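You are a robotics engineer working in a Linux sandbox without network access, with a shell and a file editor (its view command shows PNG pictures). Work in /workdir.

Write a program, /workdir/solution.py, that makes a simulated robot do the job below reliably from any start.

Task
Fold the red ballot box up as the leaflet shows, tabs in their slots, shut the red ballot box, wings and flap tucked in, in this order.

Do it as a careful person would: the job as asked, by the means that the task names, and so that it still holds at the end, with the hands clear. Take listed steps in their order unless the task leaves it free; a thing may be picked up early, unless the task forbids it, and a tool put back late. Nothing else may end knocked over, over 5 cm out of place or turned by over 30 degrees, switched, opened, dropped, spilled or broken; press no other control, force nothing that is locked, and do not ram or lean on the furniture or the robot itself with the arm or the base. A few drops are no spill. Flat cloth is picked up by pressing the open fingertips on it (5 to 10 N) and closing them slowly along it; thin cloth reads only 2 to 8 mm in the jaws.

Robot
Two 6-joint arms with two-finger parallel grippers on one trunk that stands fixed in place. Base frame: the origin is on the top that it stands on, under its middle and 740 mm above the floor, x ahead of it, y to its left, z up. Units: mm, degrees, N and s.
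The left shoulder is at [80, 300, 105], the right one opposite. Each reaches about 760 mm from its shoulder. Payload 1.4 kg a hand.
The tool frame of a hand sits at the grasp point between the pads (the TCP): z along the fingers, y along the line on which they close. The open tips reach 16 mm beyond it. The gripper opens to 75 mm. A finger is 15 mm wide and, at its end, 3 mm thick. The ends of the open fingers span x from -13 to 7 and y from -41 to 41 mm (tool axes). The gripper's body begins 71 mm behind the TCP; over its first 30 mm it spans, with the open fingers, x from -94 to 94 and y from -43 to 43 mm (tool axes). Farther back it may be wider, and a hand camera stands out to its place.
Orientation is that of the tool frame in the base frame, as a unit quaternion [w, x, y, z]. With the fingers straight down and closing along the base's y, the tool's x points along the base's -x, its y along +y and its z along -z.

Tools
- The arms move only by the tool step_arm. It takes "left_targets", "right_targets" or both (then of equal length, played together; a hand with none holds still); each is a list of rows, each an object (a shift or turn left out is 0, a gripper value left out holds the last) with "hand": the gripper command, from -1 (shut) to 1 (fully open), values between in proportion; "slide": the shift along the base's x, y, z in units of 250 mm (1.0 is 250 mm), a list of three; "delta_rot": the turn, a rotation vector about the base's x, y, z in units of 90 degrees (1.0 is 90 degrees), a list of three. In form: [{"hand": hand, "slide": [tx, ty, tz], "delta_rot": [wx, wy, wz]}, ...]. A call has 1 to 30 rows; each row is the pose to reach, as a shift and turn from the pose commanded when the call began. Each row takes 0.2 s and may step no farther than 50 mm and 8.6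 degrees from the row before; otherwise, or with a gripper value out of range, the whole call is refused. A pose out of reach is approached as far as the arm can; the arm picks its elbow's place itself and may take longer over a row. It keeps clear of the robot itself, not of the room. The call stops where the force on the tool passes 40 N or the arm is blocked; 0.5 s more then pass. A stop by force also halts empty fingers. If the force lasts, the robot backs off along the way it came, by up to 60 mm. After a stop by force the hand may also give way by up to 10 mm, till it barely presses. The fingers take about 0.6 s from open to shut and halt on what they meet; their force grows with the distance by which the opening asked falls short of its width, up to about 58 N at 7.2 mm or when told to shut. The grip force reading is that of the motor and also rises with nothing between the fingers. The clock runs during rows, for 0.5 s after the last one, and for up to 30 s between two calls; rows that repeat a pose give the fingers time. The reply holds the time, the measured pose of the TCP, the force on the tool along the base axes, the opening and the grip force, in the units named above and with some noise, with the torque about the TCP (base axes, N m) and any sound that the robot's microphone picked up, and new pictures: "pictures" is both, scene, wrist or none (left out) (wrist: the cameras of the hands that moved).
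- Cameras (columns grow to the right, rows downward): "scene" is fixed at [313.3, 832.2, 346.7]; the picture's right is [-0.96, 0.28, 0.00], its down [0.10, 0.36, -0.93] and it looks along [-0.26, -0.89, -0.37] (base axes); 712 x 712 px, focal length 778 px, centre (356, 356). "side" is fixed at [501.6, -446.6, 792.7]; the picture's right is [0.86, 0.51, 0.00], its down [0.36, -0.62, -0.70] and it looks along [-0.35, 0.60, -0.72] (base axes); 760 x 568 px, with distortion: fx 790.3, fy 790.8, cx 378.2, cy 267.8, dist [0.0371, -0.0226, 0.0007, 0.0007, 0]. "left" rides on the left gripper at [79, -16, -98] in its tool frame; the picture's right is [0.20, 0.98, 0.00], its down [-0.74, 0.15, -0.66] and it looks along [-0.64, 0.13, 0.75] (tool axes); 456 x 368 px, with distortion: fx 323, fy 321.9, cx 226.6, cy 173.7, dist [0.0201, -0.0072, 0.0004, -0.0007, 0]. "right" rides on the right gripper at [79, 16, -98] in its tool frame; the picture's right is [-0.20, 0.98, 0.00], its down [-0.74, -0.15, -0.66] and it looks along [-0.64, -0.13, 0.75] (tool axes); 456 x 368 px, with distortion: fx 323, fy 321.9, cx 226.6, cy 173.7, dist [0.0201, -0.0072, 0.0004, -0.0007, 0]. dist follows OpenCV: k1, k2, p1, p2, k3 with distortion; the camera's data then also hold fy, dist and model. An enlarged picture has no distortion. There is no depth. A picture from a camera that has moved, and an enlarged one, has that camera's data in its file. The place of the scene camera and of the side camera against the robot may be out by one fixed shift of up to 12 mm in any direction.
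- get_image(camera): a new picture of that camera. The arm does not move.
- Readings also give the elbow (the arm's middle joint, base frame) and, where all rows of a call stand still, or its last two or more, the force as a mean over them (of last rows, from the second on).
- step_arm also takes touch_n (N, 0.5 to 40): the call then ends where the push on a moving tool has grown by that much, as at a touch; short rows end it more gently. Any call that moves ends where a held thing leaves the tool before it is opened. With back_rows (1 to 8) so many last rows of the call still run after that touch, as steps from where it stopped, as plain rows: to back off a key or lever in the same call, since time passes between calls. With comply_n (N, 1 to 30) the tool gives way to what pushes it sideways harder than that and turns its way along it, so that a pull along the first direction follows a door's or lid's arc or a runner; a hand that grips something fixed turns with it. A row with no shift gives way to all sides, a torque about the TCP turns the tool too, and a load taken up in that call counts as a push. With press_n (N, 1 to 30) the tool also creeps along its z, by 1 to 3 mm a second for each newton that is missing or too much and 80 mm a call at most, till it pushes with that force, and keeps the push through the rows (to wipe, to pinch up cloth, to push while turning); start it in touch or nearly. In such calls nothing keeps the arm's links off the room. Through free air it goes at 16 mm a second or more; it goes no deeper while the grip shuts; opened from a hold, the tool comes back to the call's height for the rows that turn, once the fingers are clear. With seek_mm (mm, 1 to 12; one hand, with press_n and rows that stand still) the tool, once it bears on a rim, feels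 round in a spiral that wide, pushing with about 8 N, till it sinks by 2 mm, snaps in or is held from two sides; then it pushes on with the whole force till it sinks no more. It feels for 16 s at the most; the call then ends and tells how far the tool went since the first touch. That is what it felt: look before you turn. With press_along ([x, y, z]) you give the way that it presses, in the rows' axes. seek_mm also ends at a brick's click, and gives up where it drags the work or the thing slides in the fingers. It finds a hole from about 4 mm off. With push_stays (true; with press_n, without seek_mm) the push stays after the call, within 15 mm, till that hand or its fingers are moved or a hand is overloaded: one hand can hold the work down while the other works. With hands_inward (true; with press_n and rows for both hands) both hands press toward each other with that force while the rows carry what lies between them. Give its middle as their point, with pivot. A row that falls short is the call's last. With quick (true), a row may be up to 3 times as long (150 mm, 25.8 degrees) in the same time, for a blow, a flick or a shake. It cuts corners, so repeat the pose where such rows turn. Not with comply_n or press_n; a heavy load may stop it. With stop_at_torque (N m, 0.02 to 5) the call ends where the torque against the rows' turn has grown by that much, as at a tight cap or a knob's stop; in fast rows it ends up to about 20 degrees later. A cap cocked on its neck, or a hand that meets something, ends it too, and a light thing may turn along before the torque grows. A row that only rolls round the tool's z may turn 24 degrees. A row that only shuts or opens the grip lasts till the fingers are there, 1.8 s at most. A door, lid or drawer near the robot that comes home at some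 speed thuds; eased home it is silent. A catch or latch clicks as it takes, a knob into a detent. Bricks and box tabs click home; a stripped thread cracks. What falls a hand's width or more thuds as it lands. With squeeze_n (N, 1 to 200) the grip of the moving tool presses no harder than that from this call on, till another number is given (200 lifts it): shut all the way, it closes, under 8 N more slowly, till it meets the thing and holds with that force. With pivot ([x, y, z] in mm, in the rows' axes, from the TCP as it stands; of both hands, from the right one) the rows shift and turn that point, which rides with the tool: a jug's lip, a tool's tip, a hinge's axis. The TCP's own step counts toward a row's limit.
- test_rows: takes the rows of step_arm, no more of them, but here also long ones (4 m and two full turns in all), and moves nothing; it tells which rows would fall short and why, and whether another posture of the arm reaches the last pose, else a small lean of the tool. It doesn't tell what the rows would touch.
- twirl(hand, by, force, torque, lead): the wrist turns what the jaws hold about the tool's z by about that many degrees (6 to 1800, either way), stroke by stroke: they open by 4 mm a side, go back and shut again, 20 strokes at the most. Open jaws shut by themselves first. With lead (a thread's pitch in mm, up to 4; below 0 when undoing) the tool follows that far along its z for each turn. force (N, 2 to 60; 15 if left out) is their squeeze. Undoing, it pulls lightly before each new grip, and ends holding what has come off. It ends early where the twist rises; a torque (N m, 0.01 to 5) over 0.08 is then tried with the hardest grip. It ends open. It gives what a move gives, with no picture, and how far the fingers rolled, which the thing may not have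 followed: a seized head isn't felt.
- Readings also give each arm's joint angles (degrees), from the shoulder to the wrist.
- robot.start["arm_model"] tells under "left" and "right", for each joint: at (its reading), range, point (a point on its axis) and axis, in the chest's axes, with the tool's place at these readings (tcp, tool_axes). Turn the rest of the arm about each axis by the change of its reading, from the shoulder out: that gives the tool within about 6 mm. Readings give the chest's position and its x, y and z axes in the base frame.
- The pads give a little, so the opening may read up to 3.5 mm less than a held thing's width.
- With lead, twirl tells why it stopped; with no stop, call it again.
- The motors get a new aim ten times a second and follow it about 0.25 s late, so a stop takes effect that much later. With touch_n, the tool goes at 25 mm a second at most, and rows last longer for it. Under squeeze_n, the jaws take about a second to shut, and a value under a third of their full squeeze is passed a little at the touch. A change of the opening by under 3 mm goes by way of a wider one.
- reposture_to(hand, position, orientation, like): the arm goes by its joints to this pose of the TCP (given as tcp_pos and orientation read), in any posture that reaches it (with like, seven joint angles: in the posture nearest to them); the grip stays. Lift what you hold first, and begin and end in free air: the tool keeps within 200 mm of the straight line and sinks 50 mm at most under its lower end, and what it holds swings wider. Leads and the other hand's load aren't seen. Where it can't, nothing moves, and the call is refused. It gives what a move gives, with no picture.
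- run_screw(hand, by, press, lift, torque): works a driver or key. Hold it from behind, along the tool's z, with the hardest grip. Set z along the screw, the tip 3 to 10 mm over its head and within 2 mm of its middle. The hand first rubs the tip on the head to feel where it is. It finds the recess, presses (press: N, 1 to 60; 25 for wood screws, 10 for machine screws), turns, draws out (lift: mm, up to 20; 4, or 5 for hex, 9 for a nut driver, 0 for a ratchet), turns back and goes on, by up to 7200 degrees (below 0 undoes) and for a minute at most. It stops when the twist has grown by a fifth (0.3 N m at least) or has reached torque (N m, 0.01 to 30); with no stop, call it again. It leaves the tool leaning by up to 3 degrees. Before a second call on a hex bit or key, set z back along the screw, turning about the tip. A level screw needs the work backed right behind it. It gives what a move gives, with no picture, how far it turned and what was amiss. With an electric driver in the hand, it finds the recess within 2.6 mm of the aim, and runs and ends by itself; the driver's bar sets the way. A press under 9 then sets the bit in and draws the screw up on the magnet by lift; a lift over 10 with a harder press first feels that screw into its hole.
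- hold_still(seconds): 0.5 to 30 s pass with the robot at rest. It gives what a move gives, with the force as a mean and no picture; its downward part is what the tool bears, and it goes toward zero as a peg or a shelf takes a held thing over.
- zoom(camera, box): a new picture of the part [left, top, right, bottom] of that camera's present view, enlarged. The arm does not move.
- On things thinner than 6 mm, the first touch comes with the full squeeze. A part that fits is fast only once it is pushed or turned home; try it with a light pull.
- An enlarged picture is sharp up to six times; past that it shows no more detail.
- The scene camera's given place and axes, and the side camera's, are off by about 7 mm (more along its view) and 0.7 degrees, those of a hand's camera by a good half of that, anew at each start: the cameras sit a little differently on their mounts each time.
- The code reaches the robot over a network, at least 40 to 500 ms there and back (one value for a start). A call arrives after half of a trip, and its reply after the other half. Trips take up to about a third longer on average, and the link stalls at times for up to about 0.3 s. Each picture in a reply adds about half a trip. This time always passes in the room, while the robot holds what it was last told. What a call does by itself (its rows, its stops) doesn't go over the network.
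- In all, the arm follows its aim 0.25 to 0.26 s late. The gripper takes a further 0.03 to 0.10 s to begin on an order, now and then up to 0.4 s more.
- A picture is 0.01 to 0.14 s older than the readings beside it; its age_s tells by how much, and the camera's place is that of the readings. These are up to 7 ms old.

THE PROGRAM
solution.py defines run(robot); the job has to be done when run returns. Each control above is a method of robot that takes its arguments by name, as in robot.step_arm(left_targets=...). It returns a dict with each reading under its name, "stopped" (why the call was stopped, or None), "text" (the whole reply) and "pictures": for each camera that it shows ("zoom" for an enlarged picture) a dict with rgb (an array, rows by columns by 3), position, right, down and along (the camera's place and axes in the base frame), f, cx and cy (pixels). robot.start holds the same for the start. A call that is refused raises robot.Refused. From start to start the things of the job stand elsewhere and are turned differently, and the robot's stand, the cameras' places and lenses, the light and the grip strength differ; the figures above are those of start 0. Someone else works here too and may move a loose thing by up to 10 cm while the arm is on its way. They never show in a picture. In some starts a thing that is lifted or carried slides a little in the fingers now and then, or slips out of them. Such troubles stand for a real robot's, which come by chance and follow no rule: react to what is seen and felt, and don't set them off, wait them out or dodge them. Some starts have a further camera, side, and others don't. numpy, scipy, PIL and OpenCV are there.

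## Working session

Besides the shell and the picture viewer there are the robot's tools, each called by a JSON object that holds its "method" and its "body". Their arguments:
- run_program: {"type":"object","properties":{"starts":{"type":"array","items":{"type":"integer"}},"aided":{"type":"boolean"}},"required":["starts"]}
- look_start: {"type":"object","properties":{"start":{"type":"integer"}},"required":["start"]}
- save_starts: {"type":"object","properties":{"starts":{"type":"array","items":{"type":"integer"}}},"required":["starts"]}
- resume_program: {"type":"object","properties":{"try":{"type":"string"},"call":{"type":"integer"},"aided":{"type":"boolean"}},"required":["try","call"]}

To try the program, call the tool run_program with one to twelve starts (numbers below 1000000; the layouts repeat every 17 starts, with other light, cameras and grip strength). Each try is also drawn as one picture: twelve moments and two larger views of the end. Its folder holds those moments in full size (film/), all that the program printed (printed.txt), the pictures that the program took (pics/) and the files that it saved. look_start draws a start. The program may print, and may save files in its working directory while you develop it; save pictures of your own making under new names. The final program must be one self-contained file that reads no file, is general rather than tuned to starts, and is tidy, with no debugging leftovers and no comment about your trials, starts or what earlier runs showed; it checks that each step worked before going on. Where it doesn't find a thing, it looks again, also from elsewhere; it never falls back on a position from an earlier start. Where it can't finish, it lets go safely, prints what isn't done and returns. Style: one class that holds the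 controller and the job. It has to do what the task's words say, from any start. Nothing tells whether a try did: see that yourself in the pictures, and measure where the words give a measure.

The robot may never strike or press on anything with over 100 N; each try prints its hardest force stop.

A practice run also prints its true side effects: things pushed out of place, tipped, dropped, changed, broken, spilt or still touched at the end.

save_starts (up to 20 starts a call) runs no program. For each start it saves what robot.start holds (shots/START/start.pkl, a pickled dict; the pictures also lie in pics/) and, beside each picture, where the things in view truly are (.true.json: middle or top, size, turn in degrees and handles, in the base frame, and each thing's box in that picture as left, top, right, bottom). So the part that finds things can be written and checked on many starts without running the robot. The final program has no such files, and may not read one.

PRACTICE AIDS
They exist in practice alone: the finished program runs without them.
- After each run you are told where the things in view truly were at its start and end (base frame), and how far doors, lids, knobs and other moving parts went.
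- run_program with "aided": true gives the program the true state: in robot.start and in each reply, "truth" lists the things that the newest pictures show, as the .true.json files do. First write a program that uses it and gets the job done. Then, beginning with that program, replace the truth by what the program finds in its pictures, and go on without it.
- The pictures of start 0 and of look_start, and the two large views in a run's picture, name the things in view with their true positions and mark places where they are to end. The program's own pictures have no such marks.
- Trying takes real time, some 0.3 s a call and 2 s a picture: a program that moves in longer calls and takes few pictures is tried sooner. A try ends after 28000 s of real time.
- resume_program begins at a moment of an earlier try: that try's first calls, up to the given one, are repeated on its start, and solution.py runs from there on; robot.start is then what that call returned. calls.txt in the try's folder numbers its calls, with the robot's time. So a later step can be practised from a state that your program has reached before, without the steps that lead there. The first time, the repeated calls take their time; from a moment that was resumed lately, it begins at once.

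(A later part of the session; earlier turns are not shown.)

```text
truly, at the end (base frame, mm): red ballot box middle [237.0, 0.0, 2.0], turned -92.0 degrees; red ballot box right wall top middle [234.0, -95.0, 64.0], turned to 94.0 degrees (shut 90.0, open 0.0); red ballot box left wall top middle [240.0, 95.0, 65.0], turned to 82.6 degrees (shut 90.0, open 0.0); red ballot box right outer wall middle [234.0, -98.0, 33.0], turned to 89.6 degrees (shut 90.0, open 0.0); red ballot box left outer wall middle [240.0, 98.0, 33.0], turned to 89.6 degrees (shut 90.0, open 0.0); red ballot box right lid wing middle [238.0, -88.0, 39.0], turned to 88.3 degrees (shut 90.0, open 0.0); red ballot box right inner wall middle [235.0, -92.0, 33.0], turned to 86.0 degrees (shut 90.0, open 0.0); red ballot box left lid wing middle [243.0, 87.0, 39.0], turned to 89.1 degrees (shut 90.0, open 0.0); red ballot box left inner wall middle [240.0, 91.0, 34.0], turned to 96.7 degrees (shut 90.0, open 0.0); red ballot box lid middle [239.0, 0.0, 62.0], turned to 93.1 degrees (shut 90.0, open 0.0); red ballot box back wall middle [294.0, -2.0, 33.0], turned to 89.2 degrees (shut 90.0, open 0.0); red ballot box front wall middle [181.0, 2.0, 33.0], turned to 90.7 degrees (shut 90.0, open 0.0)
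truly, parts that move: red ballot box right front ear turns from 90 (shut) to 0 (open) degrees: -0 at the start, -4.5 to 159.2 on the way, 90 at the end; red ballot box right inner wall turns from 90 (shut) to 0 (open) degrees: 0 at the start, -0.1 to 109.6 on the way, 86 at the end; red ballot box right wall top turns from 90 (shut) to 0 (open) degrees: 0 at the start, 0 to 99.5 on the way, 94 at the end; red ballot box right outer wall turns from 90 (shut) to 0 (open) degrees: -0 at the start, -0.1 to 90.4 on the way, 89.6 at the end; red ballot box front wall turns from 90 (shut) to 0 (open) degrees: 0 at the start, 0 to 137.1 on the way, 90.7 at the end; red ballot box right back ear turns from 90 (shut) to 0 (open) degrees: -0 at the start, -71.4 to 164.6 on the way, 89.9 at the end; red ballot box back wall turns from 90 (shut) to 0 (open) degrees: -0 at the start, -0.5 to 159.1 on the way, 89.2 at the end; red ballot box left front ear turns from 90 (shut) to 0 (open) degrees: -0 at the start, -4.5 to 165.1 on the way, 89.5 at the end
DONE n 549 t 1201.7 real 2360

start 44: the program ran to its end; ended at 1345 s after 549 calls; force stops 0; side effects: none; picture: runs/075_start44/film.png
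truly, at the start (base frame, mm): red ballot box middle [173.0, -49.0, 2.0], turned 54.0 degrees; red ballot box right inner wall middle [292.0, 111.0, 2.0], turned to 0.0 degrees (shut 90.0, open 0.0); red ballot box left front ear middle [172.0, -197.0, 2.0], turned to -0.0 degrees (shut 90.0, open 0.0); red ballot box front wall middle [244.0, -102.0, 2.0], turned to 0.0 degrees (shut 90.0, open 0.0); red ballot box right wall top middle [271.0, 83.0, 2.0], turned to 0.0 degrees (shut 90.0, open 0.0); red ballot box right outer wall middle [251.0, 55.0, 2.0], turned to -0.0 degrees (shut 90.0, open 0.0); red ballot box right back ear middle [175.0, 99.0, 2.0], turned to -0.0 degrees (shut 90.0, open 0.0); red ballot box right front ear middle [314.0, -4.0, 2.0], turned to -0.0 degrees (shut 90.0, open 0.0); red ballot box left outer wall middle [96.0, -154.0, 2.0], turned to -0.0 degrees (shut 90.0, open 0.0); red ballot box right lid wing middle [98.0, 143.0, 2.0], turned to 0.0 degrees (shut 90.0, open 0.0); red ballot box left wall top middle [76.0, -182.0, 2.0], turned to 0.0 degrees (shut 90.0, open 0.0); red ballot box left inner wall middle [55.0, -210.0, 2.0], turned to 0.0 degrees (shut 90.0, open 0.0); red ballot box back wall middle [103.0, 3.0, 2.0], turned to -0.0 degrees (shut 90.0, open 0.0); red ballot box left back ear middle [33.0, -94.0, 2.0], turned to 0.0 degrees (shut 90.0, open 0.0)
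truly, at the end (base frame, mm): red ballot box middle [241.0, 0.0, 2.0], turned -91.0 degrees; red ballot box right wall top middle [239.0, -95.0, 64.0], turned to 93.9 degrees (shut 90.0, open 0.0); red ballot box right outer wall middle [239.0, -99.0, 33.0], turned to 89.6 degrees (shut 90.0, open 0.0); red ballot box right lid wing middle [241.0, -88.0, 39.0], turned to 88.4 degrees (shut 90.0, open 0.0); red ballot box right inner wall middle [239.0, -92.0, 33.0], turned to 86.0 degrees (shut 90.0, open 0.0); red ballot box left wall top middle [243.0, 95.0, 65.0], turned to 81.1 degrees (shut 90.0, open 0.0); red ballot box left outer wall middle [243.0, 98.0, 33.0], turned to 89.6 degrees (shut 90.0, open 0.0); red ballot box left inner wall middle [243.0, 91.0, 35.0], turned to 98.1 degrees (shut 90.0, open 0.0); red ballot box left lid wing middle [245.0, 87.0, 39.0], turned to 89.1 degrees (shut 90.0, open 0.0); red ballot box lid middle [242.0, 0.0, 62.0], turned to 92.4 degrees (shut 90.0, open 0.0); red ballot box back wall middle [297.0, -1.0, 33.0], turned to 89.9 degrees (shut 90.0, open 0.0); red ballot box front wall middle [185.0, 1.0, 33.0], turned to 90.3 degrees (shut 90.0, open 0.0)
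truly, parts that move: red ballot box right inner wall turns from 90 (shut) to 0 (open) degrees: 0 at the start, -0.1 to 110.3 on the way, 86 at the end; red ballot box left front ear turns from 90 (shut) to 0 (open) degrees: -0 at the start, -4.1 to 164.2 on the way, 89.5 at the end; red ballot box front wall turns from 90 (shut) to 0 (open) degrees: 0 at the start, 0 to 136.7 on the way, 90.3 at the end; red ballot box right wall top turns from 90 (shut) to 0 (open) degrees: 0 at the start, 0 to 99.1 on the way, 93.9 at the end; red ballot box right outer wall turns from 90 (shut) to 0 (open) degrees: -0 at the start, -0.1 to 90.4 on the way, 89.6 at the end; red ballot box right back ear turns from 90 (shut) to 0 (open) degrees: -0 at the start, -70.2 to 171.5 on the way, 90.1 at the end; red ballot box right front ear turns from 90 (shut) to 0 (open) degrees: -0 at the start, -4.1 to 157.6 on the way, 90 at the end; red ballot box left outer wall turns from 90 (shut) to 0 (open) degrees: -0 at the start, -0 to 90.4 on the way, 89.6 at the end
DONE n 549 t 1343.2 real 2501

start 45: the program ran to its end; ended at 1156 s after 540 calls; force stops 0; side effects: none; picture: runs/075_start45/film.png
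truly, at the start (base frame, mm): red ballot box middle [186.0, 17.0, 2.0], turned 80.0 degrees; red ballot box right inner wall middle [223.0, 212.0, 2.0], turned to 0.0 degrees (shut 90.0, open 0.0); red ballot box right front ear middle [293.0, 119.0, 2.0], turned to -0.0 degrees (shut 90.0, open 0.0); red ballot box right wall top middle [216.0, 179.0, 2.0], turned to 0.0 degrees (shut 90.0, open 0.0); red ballot box left front ear middle [250.0, -117.0, 2.0], turned to -0.0 degrees (shut 90.0, open 0.0); red ballot box right outer wall middle [210.0, 144.0, 2.0], turned to -0.0 degrees (shut 90.0, open 0.0); red ballot box left inner wall middle [150.0, -179.0, 2.0], turned to 0.0 degrees (shut 90.0, open 0.0); red ballot box left wall top middle [157.0, -146.0, 2.0], turned to 0.0 degrees (shut 90.0, open 0.0); red ballot box left outer wall middle [163.0, -111.0, 2.0], turned to -0.0 degrees (shut 90.0, open 0.0); red ballot box right back ear middle [123.0, 150.0, 2.0], turned to -0.0 degrees (shut 90.0, open 0.0); red ballot box front wall middle [273.0, 1.0, 2.0], turned to 0.0 degrees (shut 90.0, open 0.0); red ballot box left back ear middle [80.0, -86.0, 2.0], turned to 0.0 degrees (shut 90.0, open 0.0); red ballot box right lid wing middle [34.0, 157.0, 2.0], turned to 0.0 degrees (shut 90.0, open 0.0); red ballot box back wall middle [100.0, 32.0, 2.0], turned to -0.0 degrees (shut 90.0, open 0.0)
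truly, at the end (base frame, mm): red ballot box middle [238.0, 1.0, 2.0], turned -92.0 degrees; red ballot box left wall top middle [242.0, 96.0, 65.0], turned to 82.3 degrees (shut 90.0, open 0.0); red ballot box right wall top middle [235.0, -94.0, 65.0], turned to 81.3 degrees (shut 90.0, open 0.0); red ballot box left outer wall middle [242.0, 100.0, 33.0], turned to 89.6 degrees (shut 90.0, open 0.0); red ballot box right outer wall middle [235.0, -97.0, 33.0], turned to 89.6 degrees (shut 90.0, open 0.0); red ballot box left lid wing middle [243.0, 89.0, 39.0], turned to 89.1 degrees (shut 90.0, open 0.0); red ballot box left inner wall middle [242.0, 93.0, 34.0], turned to 97.0 degrees (shut 90.0, open 0.0); red ballot box right lid wing middle [237.0, -86.0, 39.0], turned to 89.1 degrees (shut 90.0, open 0.0); red ballot box right inner wall middle [235.0, -90.0, 35.0], turned to 97.9 degrees (shut 90.0, open 0.0); red ballot box lid middle [239.0, 1.0, 62.0], turned to 92.1 degrees (shut 90.0, open 0.0); red ballot box back wall middle [295.0, -1.0, 33.0], turned to 90.2 degrees (shut 90.0, open 0.0); red ballot box front wall middle [182.0, 3.0, 33.0], turned to 90.2 degrees (shut 90.0, open 0.0)
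truly, parts that move: red ballot box right inner wall turns from 90 (shut) to 0 (open) degrees: 0 at the start, 0 to 110.8 on the way, 97.9 at the end; red ballot box right front ear turns from 90 (shut) to 0 (open) degrees: -0 at the start, -3.2 to 159 on the way, 90 at the end; red ballot box right wall top turns from 90 (shut) to 0 (open) degrees: 0 at the start, 0 to 99.2 on the way, 81.3 at the end; red ballot box left front ear turns from 90 (shut) to 0 (open) degrees: -0 at the start, -3.2 to 163.5 on the way, 89.5 at the end; red ballot box right outer wall turns from 90 (shut) to 0 (open) degrees: -0 at the start, -0.1 to 90.4 on the way, 89.6 at the end; red ballot box left inner wall turns from 90 (shut) to 0 (open) degrees: 0 at the start, 0 to 99.5 on the way, 97 at the end; red ballot box left wall top turns from 90 (shut) to 0 (open) degrees: 0 at the start, 0 to 98.9 on the way, 82.3 at the end; red ballot box left outer wall turns from 90 (shut) to 0 (open) degrees: -0 at the start, -0.1 to 90.4 on the way, 89.6 at the end
DONE n 540 t 1154.2 real 2244

start 46: the program ran to its end; ended at 1363 s after 536 calls; force stops 0; side effects: none; picture: runs/075_start46/film.png
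truly, at the start (base frame, mm): red ballot box middle [155.0, -46.0, 2.0], turned 103.0 degrees; red ballot box left front ear middle [267.0, -143.0, 2.0], turned to -0.0 degrees (shut 90.0, open 0.0); red ballot box left inner wall middle [201.0, -239.0, 2.0], turned to 0.0 degrees (shut 90.0, open 0.0); red ballot box left wall top middle [193.0, -206.0, 2.0], turned to 0.0 degrees (shut 90.0, open 0.0); red ballot box left outer wall middle [185.0, -172.0, 2.0], turned to -0.0 degrees (shut 90.0, open 0.0); red ballot box right front ear middle [212.0, 91.0, 2.0], turned to -0.0 degrees (shut 90.0, open 0.0); red ballot box front wall middle [241.0, -26.0, 2.0], turned to 0.0 degrees (shut 90.0, open 0.0); red ballot box right inner wall middle [110.0, 148.0, 2.0], turned to 0.0 degrees (shut 90.0, open 0.0); red ballot box left back ear middle [98.0, -182.0, 2.0], turned to 0.0 degrees (shut 90.0, open 0.0); red ballot box right wall top middle [118.0, 115.0, 2.0], turned to 0.0 degrees (shut 90.0, open 0.0); red ballot box right outer wall middle [126.0, 81.0, 2.0], turned to -0.0 degrees (shut 90.0, open 0.0); red ballot box back wall middle [69.0, -66.0, 2.0], turned to -0.0 degrees (shut 90.0, open 0.0); red ballot box left lid wing middle [10.0, -193.0, 2.0], turned to 0.0 degrees (shut 90.0, open 0.0); red ballot box right back ear middle [44.0, 52.0, 2.0], turned to -0.0 degrees (shut 90.0, open 0.0)
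truly, at the end (base frame, mm): red ballot box middle [238.0, -2.0, 2.0], turned -88.0 degrees; red ballot box right wall top middle [242.0, -97.0, 65.0], turned to 83.6 degrees (shut 90.0, open 0.0); red ballot box left wall top middle [234.0, 94.0, 64.0], turned to 93.2 degrees (shut 90.0, open 0.0); red ballot box right outer wall middle [242.0, -100.0, 33.0], turned to 89.6 degrees (shut 90.0, open 0.0); red ballot box left outer wall middle [234.0, 97.0, 33.0], turned to 89.6 degrees (shut 90.0, open 0.0); red ballot box left back ear middle [265.0, 95.0, 32.0], turned to 89.5 degrees (shut 90.0, open 0.0); red ballot box right back ear middle [274.0, -95.0, 32.0], turned to 89.5 degrees (shut 90.0, open 0.0); red ballot box right inner wall middle [242.0, -93.0, 34.0], turned to 95.7 degrees (shut 90.0, open 0.0); red ballot box right lid wing middle [244.0, -89.0, 39.0], turned to 89.1 degrees (shut 90.0, open 0.0); red ballot box left lid wing middle [236.0, 86.0, 39.0], turned to 89.0 degrees (shut 90.0, open 0.0); red ballot box left inner wall middle [234.0, 90.0, 33.0], turned to 86.1 degrees (shut 90.0, open 0.0); red ballot box right front ear middle [211.0, -98.0, 32.0], turned to 89.5 degrees (shut 90.0, open 0.0); red ballot box left front ear middle [203.0, 92.0, 32.0], turned to 89.5 degrees (shut 90.0, open 0.0); red ballot box lid middle [239.0, -2.0, 62.0], turned to 92.1 degrees (shut 90.0, open 0.0); red ballot box back wall middle [295.0, 1.0, 33.0], turned to 90.1 degrees (shut 90.0, open 0.0); red ballot box tuck flap middle [185.0, -4.0, 32.0], turned to 87.4 degrees (shut 90.0, open 0.0)
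truly, parts that move: red ballot box left front ear turns from 90 (shut) to 0 (open) degrees: -0 at the start, -1 to 161.1 on the way, 89.5 at the end; red ballot box left inner wall turns from 90 (shut) to 0 (open) degrees: 0 at the start, -0.1 to 106.5 on the way, 86.1 at the end; red ballot box left wall top turns from 90 (shut) to 0 (open) degrees: 0 at the start, 0 to 95.5 on the way, 93.2 at the end; red ballot box left outer wall turns from 90 (shut) to 0 (open) degrees: -0 at the start, -0 to 90.4 on the way, 89.6 at the end; red ballot box right front ear turns from 90 (shut) to 0 (open) degrees: -0 at the start, -1 to 158.9 on the way, 89.5 at the end; red ballot box front wall turns from 90 (shut) to 0 (open) degrees: 0 at the start, 0 to 134.8 on the way, 90 at the end; red ballot box right inner wall turns from 90 (shut) to 0 (open) degrees: 0 at the start, 0 to 101.4 on the way, 95.7 at the end; red ballot box left back ear turns from 90 (shut) to 0 (open) degrees: 0 at the start, -32.3 to 163.9 on the way, 89.5 at the end
DONE n 536 t 1360.8 real 2432

start 47: the program ran to its end; ended at 1241 s after 540 calls; force stops 0; side effects: none; picture: runs/075_start47/film.png
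truly, at the start (base frame, mm): red ballot box middle [164.0, -16.0, 2.0], turned 77.0 degrees; red ballot box right inner wall middle [209.0, 177.0, 2.0], turned to 0.0 degrees (shut 90.0, open 0.0); red ballot box left front ear middle [220.0, -153.0, 2.0], turned to -0.0 degrees (shut 90.0, open 0.0); red ballot box right front ear middle [276.0, 80.0, 2.0], turned to -0.0 degrees (shut 90.0, open 0.0); red ballot box right wall top middle [202.0, 144.0, 2.0], turned to 0.0 degrees (shut 90.0, open 0.0); red ballot box right outer wall middle [194.0, 110.0, 2.0], turned to -0.0 degrees (shut 90.0, open 0.0); red ballot box left inner wall middle [118.0, -210.0, 2.0], turned to 0.0 degrees (shut 90.0, open 0.0); red ballot box left wall top middle [126.0, -177.0, 2.0], turned to 0.0 degrees (shut 90.0, open 0.0); red ballot box front wall middle [249.0, -37.0, 2.0], turned to 0.0 degrees (shut 90.0, open 0.0); red ballot box left outer wall middle [134.0, -143.0, 2.0], turned to -0.0 degrees (shut 90.0, open 0.0); red ballot box right back ear middle [107.0, 120.0, 2.0], turned to -0.0 degrees (shut 90.0, open 0.0); red ballot box left back ear middle [52.0, -113.0, 2.0], turned to 0.0 degrees (shut 90.0, open 0.0); red ballot box right lid wing middle [19.0, 131.0, 2.0], turned to 0.0 degrees (shut 90.0, open 0.0); red ballot box back wall middle [78.0, 4.0, 2.0], turned to -0.0 degrees (shut 90.0, open 0.0)
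truly, at the end (base frame, mm): red ballot box middle [237.0, 0.0, 2.0], turned -92.0 degrees; red ballot box right wall top middle [234.0, -96.0, 64.0], turned to 94.0 degrees (shut 90.0, open 0.0); red ballot box right outer wall middle [234.0, -99.0, 33.0], turned to 89.6 degrees (shut 90.0, open 0.0); red ballot box right lid wing middle [236.0, -88.0, 39.0], turned to 88.1 degrees (shut 90.0, open 0.0); red ballot box right inner wall middle [234.0, -92.0, 33.0], turned to 86.2 degrees (shut 90.0, open 0.0); red ballot box left wall top middle [241.0, 95.0, 65.0], turned to 83.1 degrees (shut 90.0, open 0.0); red ballot box left outer wall middle [241.0, 98.0, 33.0], turned to 89.6 degrees (shut 90.0, open 0.0); red ballot box left inner wall middle [241.0, 91.0, 34.0], turned to 96.2 degrees (shut 90.0, open 0.0); red ballot box left lid wing middle [243.0, 87.0, 39.0], turned to 89.6 degrees (shut 90.0, open 0.0); red ballot box lid middle [238.0, -1.0, 62.0], turned to 92.3 degrees (shut 90.0, open 0.0); red ballot box back wall middle [294.0, -3.0, 33.0], turned to 90.0 degrees (shut 90.0, open 0.0); red ballot box front wall middle [181.0, 2.0, 33.0], turned to 90.3 degrees (shut 90.0, open 0.0)
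truly, parts that move: red ballot box right inner wall turns from 90 (shut) to 0 (open) degrees: 0 at the start, 0 to 110.5 on the way, 86.2 at the end; red ballot box left front ear turns from 90 (shut) to 0 (open) degrees: -0 at the start, -3.1 to 164.8 on the way, 89.5 at the end; red ballot box right front ear turns from 90 (shut) to 0 (open) degrees: -0 at the start, -3.1 to 159 on the way, 90 at the end; red ballot box right wall top turns from 90 (shut) to 0 (open) degrees: 0 at the start, 0 to 99.3 on the way, 94 at the end; red ballot box right outer wall turns from 90 (shut) to 0 (open) degrees: -0 at the start, -0.1 to 90.4 on the way, 89.6 at the end; red ballot box left inner wall turns from 90 (shut) to 0 (open) degrees: 0 at the start, 0 to 109.6 on the way, 96.2 at the end; red ballot box left wall top turns from 90 (shut) to 0 (open) degrees: 0 at the start, 0 to 99 on the way, 83.1 at the end; red ballot box front wall turns from 90 (shut) to 0 (open) degrees: 0 at the start, 0 to 136.2 on the way, 90.3 at the end
DONE n 540 t 1239.1 real 2280

start 51: the program ran to its end; ended at 1268 s after 595 calls; force stops 1, the hardest at 40 N; side effects: none; picture: runs/075_start51/film.png
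truly, at the start (base frame, mm): red ballot box middle [216.0, 196.0, 2.0], turned 118.0 degrees; red ballot box front wall middle [293.0, 237.0, 2.0], turned to 0.0 degrees (shut 90.0, open 0.0); red ballot box right front ear middle [236.0, 342.0, 2.0], turned to -0.0 degrees (shut 90.0, open 0.0); red ballot box left front ear middle [349.0, 131.0, 2.0], turned to -0.0 degrees (shut 90.0, open 0.0); red ballot box right outer wall middle [154.0, 310.0, 2.0], turned to -0.0 degrees (shut 90.0, open 0.0); red ballot box left outer wall middle [277.0, 81.0, 2.0], turned to -0.0 degrees (shut 90.0, open 0.0); red ballot box right wall top middle [138.0, 341.0, 2.0], turned to 0.0 degrees (shut 90.0, open 0.0); red ballot box left wall top middle [293.0, 50.0, 2.0], turned to 0.0 degrees (shut 90.0, open 0.0); red ballot box right inner wall middle [122.0, 371.0, 2.0], turned to 0.0 degrees (shut 90.0, open 0.0); red ballot box left inner wall middle [310.0, 20.0, 2.0], turned to 0.0 degrees (shut 90.0, open 0.0); red ballot box back wall middle [138.0, 154.0, 2.0], turned to -0.0 degrees (shut 90.0, open 0.0); red ballot box right back ear middle [83.0, 260.0, 2.0], turned to -0.0 degrees (shut 90.0, open 0.0); red ballot box left back ear middle [196.0, 49.0, 2.0], turned to 0.0 degrees (shut 90.0, open 0.0); red ballot box lid middle [61.0, 113.0, 2.0], turned to -0.0 degrees (shut 90.0, open 0.0); red ballot box right lid wing middle [10.0, 210.0, 2.0], turned to 0.0 degrees (shut 90.0, open 0.0); red ballot box left lid wing middle [114.0, 16.0, 2.0], turned to 0.0 degrees (shut 90.0, open 0.0)
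truly, at the end (base frame, mm): red ballot box middle [236.0, -2.0, 2.0], turned -88.0 degrees; red ballot box right wall top middle [240.0, -98.0, 65.0], turned to 79.4 degrees (shut 90.0, open 0.0); red ballot box left wall top middle [232.0, 93.0, 65.0], turned to 80.4 degrees (shut 90.0, open 0.0); red ballot box right outer wall middle [240.0, -101.0, 33.0], turned to 89.6 degrees (shut 90.0, open 0.0); red ballot box right back ear middle [274.0, -96.0, 34.0], turned to 89.5 degrees (shut 90.0, open 0.0); red ballot box right inner wall middle [239.0, -94.0, 35.0], turned to 99.9 degrees (shut 90.0, open 0.0); red ballot box right lid wing middle [248.0, -89.0, 39.0], turned to 89.1 degrees (shut 90.0, open 0.0); red ballot box left back ear middle [267.0, 94.0, 34.0], turned to 89.5 degrees (shut 90.0, open 0.0); red ballot box left outer wall middle [232.0, 96.0, 33.0], turned to 89.6 degrees (shut 90.0, open 0.0); red ballot box left lid wing middle [242.0, 85.0, 39.0], turned to 89.1 degrees (shut 90.0, open 0.0); red ballot box left inner wall middle [233.0, 89.0, 35.0], turned to 98.9 degrees (shut 90.0, open 0.0); red ballot box lid middle [244.0, -2.0, 62.0], turned to 98.4 degrees (shut 90.0, open 0.0); red ballot box back wall middle [296.0, 0.0, 33.0], turned to 83.9 degrees (shut 90.0, open 0.0); red ballot box front wall middle [179.0, -5.0, 33.0], turned to 89.7 degrees (shut 90.0, open 0.0)
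truly, parts that move: red ballot box front wall turns from 90 (shut) to 0 (open) degrees: 0 at the start, 0 to 134.5 on the way, 89.7 at the end; red ballot box right front ear turns from 90 (shut) to 0 (open) degrees: -0 at the start, -0.5 to 158 on the way, 89.5 at the end; red ballot box left front ear turns from 90 (shut) to 0 (open) degrees: -0 at the start, -0.7 to 164.3 on the way, 90.1 at the end; red ballot box right outer wall turns from 90 (shut) to 0 (open) degrees: -0 at the start, -0.1 to 90.4 on the way, 89.6 at the end; red ballot box left outer wall turns from 90 (shut) to 0 (open) degrees: -0 at the start, -0.2 to 90.4 on the way, 89.6 at the end; red ballot box right wall top turns from 90 (shut) to 0 (open) degrees: 0 at the start, 0 to 89.1 on the way, 79.4 at the end; red ballot box left wall top turns from 90 (shut) to 0 (open) degrees: 0 at the start, 0 to 88.8 on the way, 80.4 at the end; red ballot box right inner wall turns from 90 (shut) to 0 (open) degrees: 0 at the start, 0 to 111.3 on the way, 99.9 at the end
DONE n 595 t 1267.0 real 2439

start 52: the program ran to its end; ended at 1208 s after 572 calls; force stops 0; side effects: none; picture: runs/075_start52/film.png
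truly, at the start (base frame, mm): red ballot box middle [133.0, -30.0, 2.0], turned 78.0 degrees; red ballot box left front ear middle [194.0, -165.0, 2.0], turned to -0.0 degrees (shut 90.0, open 0.0); red ballot box right inner wall middle [173.0, 165.0, 2.0], turned to 0.0 degrees (shut 90.0, open 0.0); red ballot box right front ear middle [242.0, 70.0, 2.0], turned to -0.0 degrees (shut 90.0, open 0.0); red ballot box right wall top middle [166.0, 131.0, 2.0], turned to 0.0 degrees (shut 90.0, open 0.0); red ballot box right outer wall middle [159.0, 97.0, 2.0], turned to -0.0 degrees (shut 90.0, open 0.0); red ballot box front wall middle [219.0, -48.0, 2.0], turned to 0.0 degrees (shut 90.0, open 0.0); red ballot box left inner wall middle [94.0, -225.0, 2.0], turned to 0.0 degrees (shut 90.0, open 0.0); red ballot box left wall top middle [100.0, -192.0, 2.0], turned to 0.0 degrees (shut 90.0, open 0.0); red ballot box left outer wall middle [107.0, -158.0, 2.0], turned to -0.0 degrees (shut 90.0, open 0.0); red ballot box right back ear middle [73.0, 105.0, 2.0], turned to -0.0 degrees (shut 90.0, open 0.0); red ballot box left back ear middle [25.0, -130.0, 2.0], turned to 0.0 degrees (shut 90.0, open 0.0)
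truly, at the end (base frame, mm): red ballot box middle [236.0, 2.0, 2.0], turned -92.0 degrees; red ballot box left wall top middle [239.0, 97.0, 65.0], turned to 84.0 degrees (shut 90.0, open 0.0); red ballot box right wall top middle [232.0, -93.0, 65.0], turned to 81.4 degrees (shut 90.0, open 0.0); red ballot box lid middle [241.0, 2.0, 62.0], turned to 96.4 degrees (shut 90.0, open 0.0); red ballot box left lid wing middle [246.0, 89.0, 39.0], turned to 89.1 degrees (shut 90.0, open 0.0); red ballot box right lid wing middle [239.0, -86.0, 39.0], turned to 89.1 degrees (shut 90.0, open 0.0); red ballot box left inner wall middle [239.0, 93.0, 34.0], turned to 95.3 degrees (shut 90.0, open 0.0); red ballot box left outer wall middle [239.0, 100.0, 33.0], turned to 89.6 degrees (shut 90.0, open 0.0); red ballot box right inner wall middle [232.0, -89.0, 35.0], turned to 97.9 degrees (shut 90.0, open 0.0); red ballot box right outer wall middle [232.0, -96.0, 33.0], turned to 89.6 degrees (shut 90.0, open 0.0); red ballot box right back ear middle [266.0, -94.0, 33.0], turned to 89.5 degrees (shut 90.0, open 0.0); red ballot box left back ear middle [273.0, 96.0, 33.0], turned to 89.5 degrees (shut 90.0, open 0.0); red ballot box front wall middle [179.0, 4.0, 33.0], turned to 90.2 degrees (shut 90.0, open 0.0); red ballot box tuck flap middle [185.0, 4.0, 32.0], turned to 82.7 degrees (shut 90.0, open 0.0); red ballot box back wall middle [295.0, 0.0, 33.0], turned to 85.7 degrees (shut 90.0, open 0.0)
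truly, parts that move: red ballot box left front ear turns from 90 (shut) to 0 (open) degrees: -0 at the start, -0.3 to 163.8 on the way, 89.5 at the end; red ballot box right inner wall turns from 90 (shut) to 0 (open) degrees: 0 at the start, -0.1 to 110.4 on the way, 97.9 at the end; red ballot box right front ear turns from 90 (shut) to 0 (open) degrees: -0 at the start, -0.4 to 158.6 on the way, 89.5 at the end; red ballot box right wall top turns from 90 (shut) to 0 (open) degrees: 0 at the start, 0 to 93.7 on the way, 81.4 at the end; red ballot box right outer wall turns from 90 (shut) to 0 (open) degrees: -0 at the start, -0.5 to 90.4 on the way, 89.6 at the end; red ballot box front wall turns from 90 (shut) to 0 (open) degrees: 0 at the start, 0 to 134.4 on the way, 90.2 at the end; red ballot box left inner wall turns from 90 (shut) to 0 (open) degrees: 0 at the start, 0 to 106.5 on the way, 95.3 at the end; red ballot box left wall top turns from 90 (shut) to 0 (open) degrees: 0 at the start, 0 to 93.5 on the way, 84 at the end
DONE n 572 t 1208.1 real 2438
```

```bash
cd /workdir; for s in 36 37 40 41 42 43 44 45 46 47 51 52; do echo "== $s $(grep -m1 found runs/075_start$s/log.txt | sed 's/.*\] \[/[/' | cut -c1-60) steps $(grep -c STEP runs/075_start$s/log.txt)"; grep 'Trouble\|UNFIN\|ERR' runs/075_start$s/log.txt | grep -v 'ERR [A-Za-z+-]*[+-][4-6]$' | cut -c1-130 | head -12; done
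```

```text
== 36 ['scene'] steps 17
 see x1 ag0.95 least0.55 32s ERR be++19
 see x1 ag0.86 least0.50 11s ERR w--3
 see x1 ag0.88 least0.45 12s ERR w--3
== 37 ['scene'] steps 21
 see x1 ag0.94 least0.73 35s ERR be-+3
 see x1 ag0.81 least0.50 29s ERR be-+3
 see x1 ag0.89 least0.38 16s ERR fe++8
 see x1 ag0.86 least0.38 20s ERR o++8 t+-17
 see x2 ag0.87 least0.38 38s ERR o++6 t+-17
 see x1 ag0.88 least0.42 19s ERR fe++5 o++4 t+-10
 see x1 ag0.93 least0.56 12s ERR L+3
== 40 ['scene', 'side'] steps 18
 see x1 ag0.86 least0.35 13s ERR L-3
== 41 ['scene', 'side'] steps 18
 see x1 ag0.88 least0.66 41s ERR o--3 t-+3
 see x1 ag0.85 least0.66 31s ERR o--3 t-+3
 see x1 ag0.85 least0.24 27s ERR P-8
 see x1 ag0.79 least0.21 27s ERR P-8
== 42 ['scene'] steps 20
 see x1 ag0.90 least0.67 56s ERR be-+17
 see x1 ag0.87 least0.44 35s ERR be-+17
 see x1 ag0.91 least0.35 18s ERR be-+17
 see x1 ag0.87 least0.38 26s ERR be-+16
 see x1 ag0.89 least0.29 21s ERR y+3
 see x3 ag0.50 least0.23 87s ERR y-6 L-7 P-3 w-+7
Trouble: the box is not to be made out.
 see x1 ag0.87 least0.37 13s ERR w-+7
 see x1 ag0.82 least0.56 8s ERR w-+7
UNFINISHED the lid is not shut
== 43 ['scene', 'side'] steps 18
 see x1 ag0.85 least0.47 14s ERR w+-3
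 see x1 ag0.89 least0.54 14s ERR L-3 w--3
 see x1 ag0.85 least0.38 17s ERR w+-3 w--3
== 44 ['scene', 'side'] steps 17
 see x1 ag0.89 least0.46 13s ERR P-14
 see x1 ag0.89 least0.53 11s ERR P-14
== 45 ['scene', 'side'] steps 17
 see x2 ag0.88 least0.50 78s ERR t++3
 see x1 ag0.85 least0.50 33s ERR fe++7 t++4
 see x1 ag0.82 least0.40 14s ERR w+-3
 see x1 ag0.86 least0.45 19s ERR P-5 w+-4
 see x1 ag0.87 least0.38 17s ERR P-5 w+-4
== 46 ['scene'] steps 18
 see x1 ag0.97 least0.92 43s ERR be++11
 see x1 ag0.91 least0.31 34s ERR be++11
 see x1 ag0.90 least0.76 28s ERR t-+3
 see x3 ag0.74 least0.35 100s ERR w--10
 see x1 ag0.78 least0.46 20s ERR L-3 w--10
 see x1 ag0.81 least0.29 25s ERR w--10
== 47 ['scene', 'side'] steps 17
== 51 ['scene', 'side'] steps 19
 see x1 ag0.88 least0.76 40s ERR t-+3
 see x1 ag0.90 least0.79 38s ERR t-+3
 see x1 ag0.88 least0.73 37s ERR t-+3
 see x1 ag0.86 least0.55 40s ERR t-+3
 see x1 ag0.81 least0.31 22s ERR t-+3
 see x1 ag0.89 least0.26 42s ERR t-+3
 see x1 ag0.92 least0.16 35s ERR t-+3
 see x1 ag0.92 least0.27 45s ERR t-+3
 see x1 ag0.93 least0.62 36s ERR t-+3
 see x1 ag0.85 least0.62 13s ERR L-8 w+-4
== 52 ['scene', 'side'] steps 17
 see x2 ag0.91 least0.37 72s ERR t++3
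 see x2 ag0.89 least0.28 161s ERR t++3
 see x2 ag0.80 least0.31 56s ERR P-4 w+-13 w--15
```

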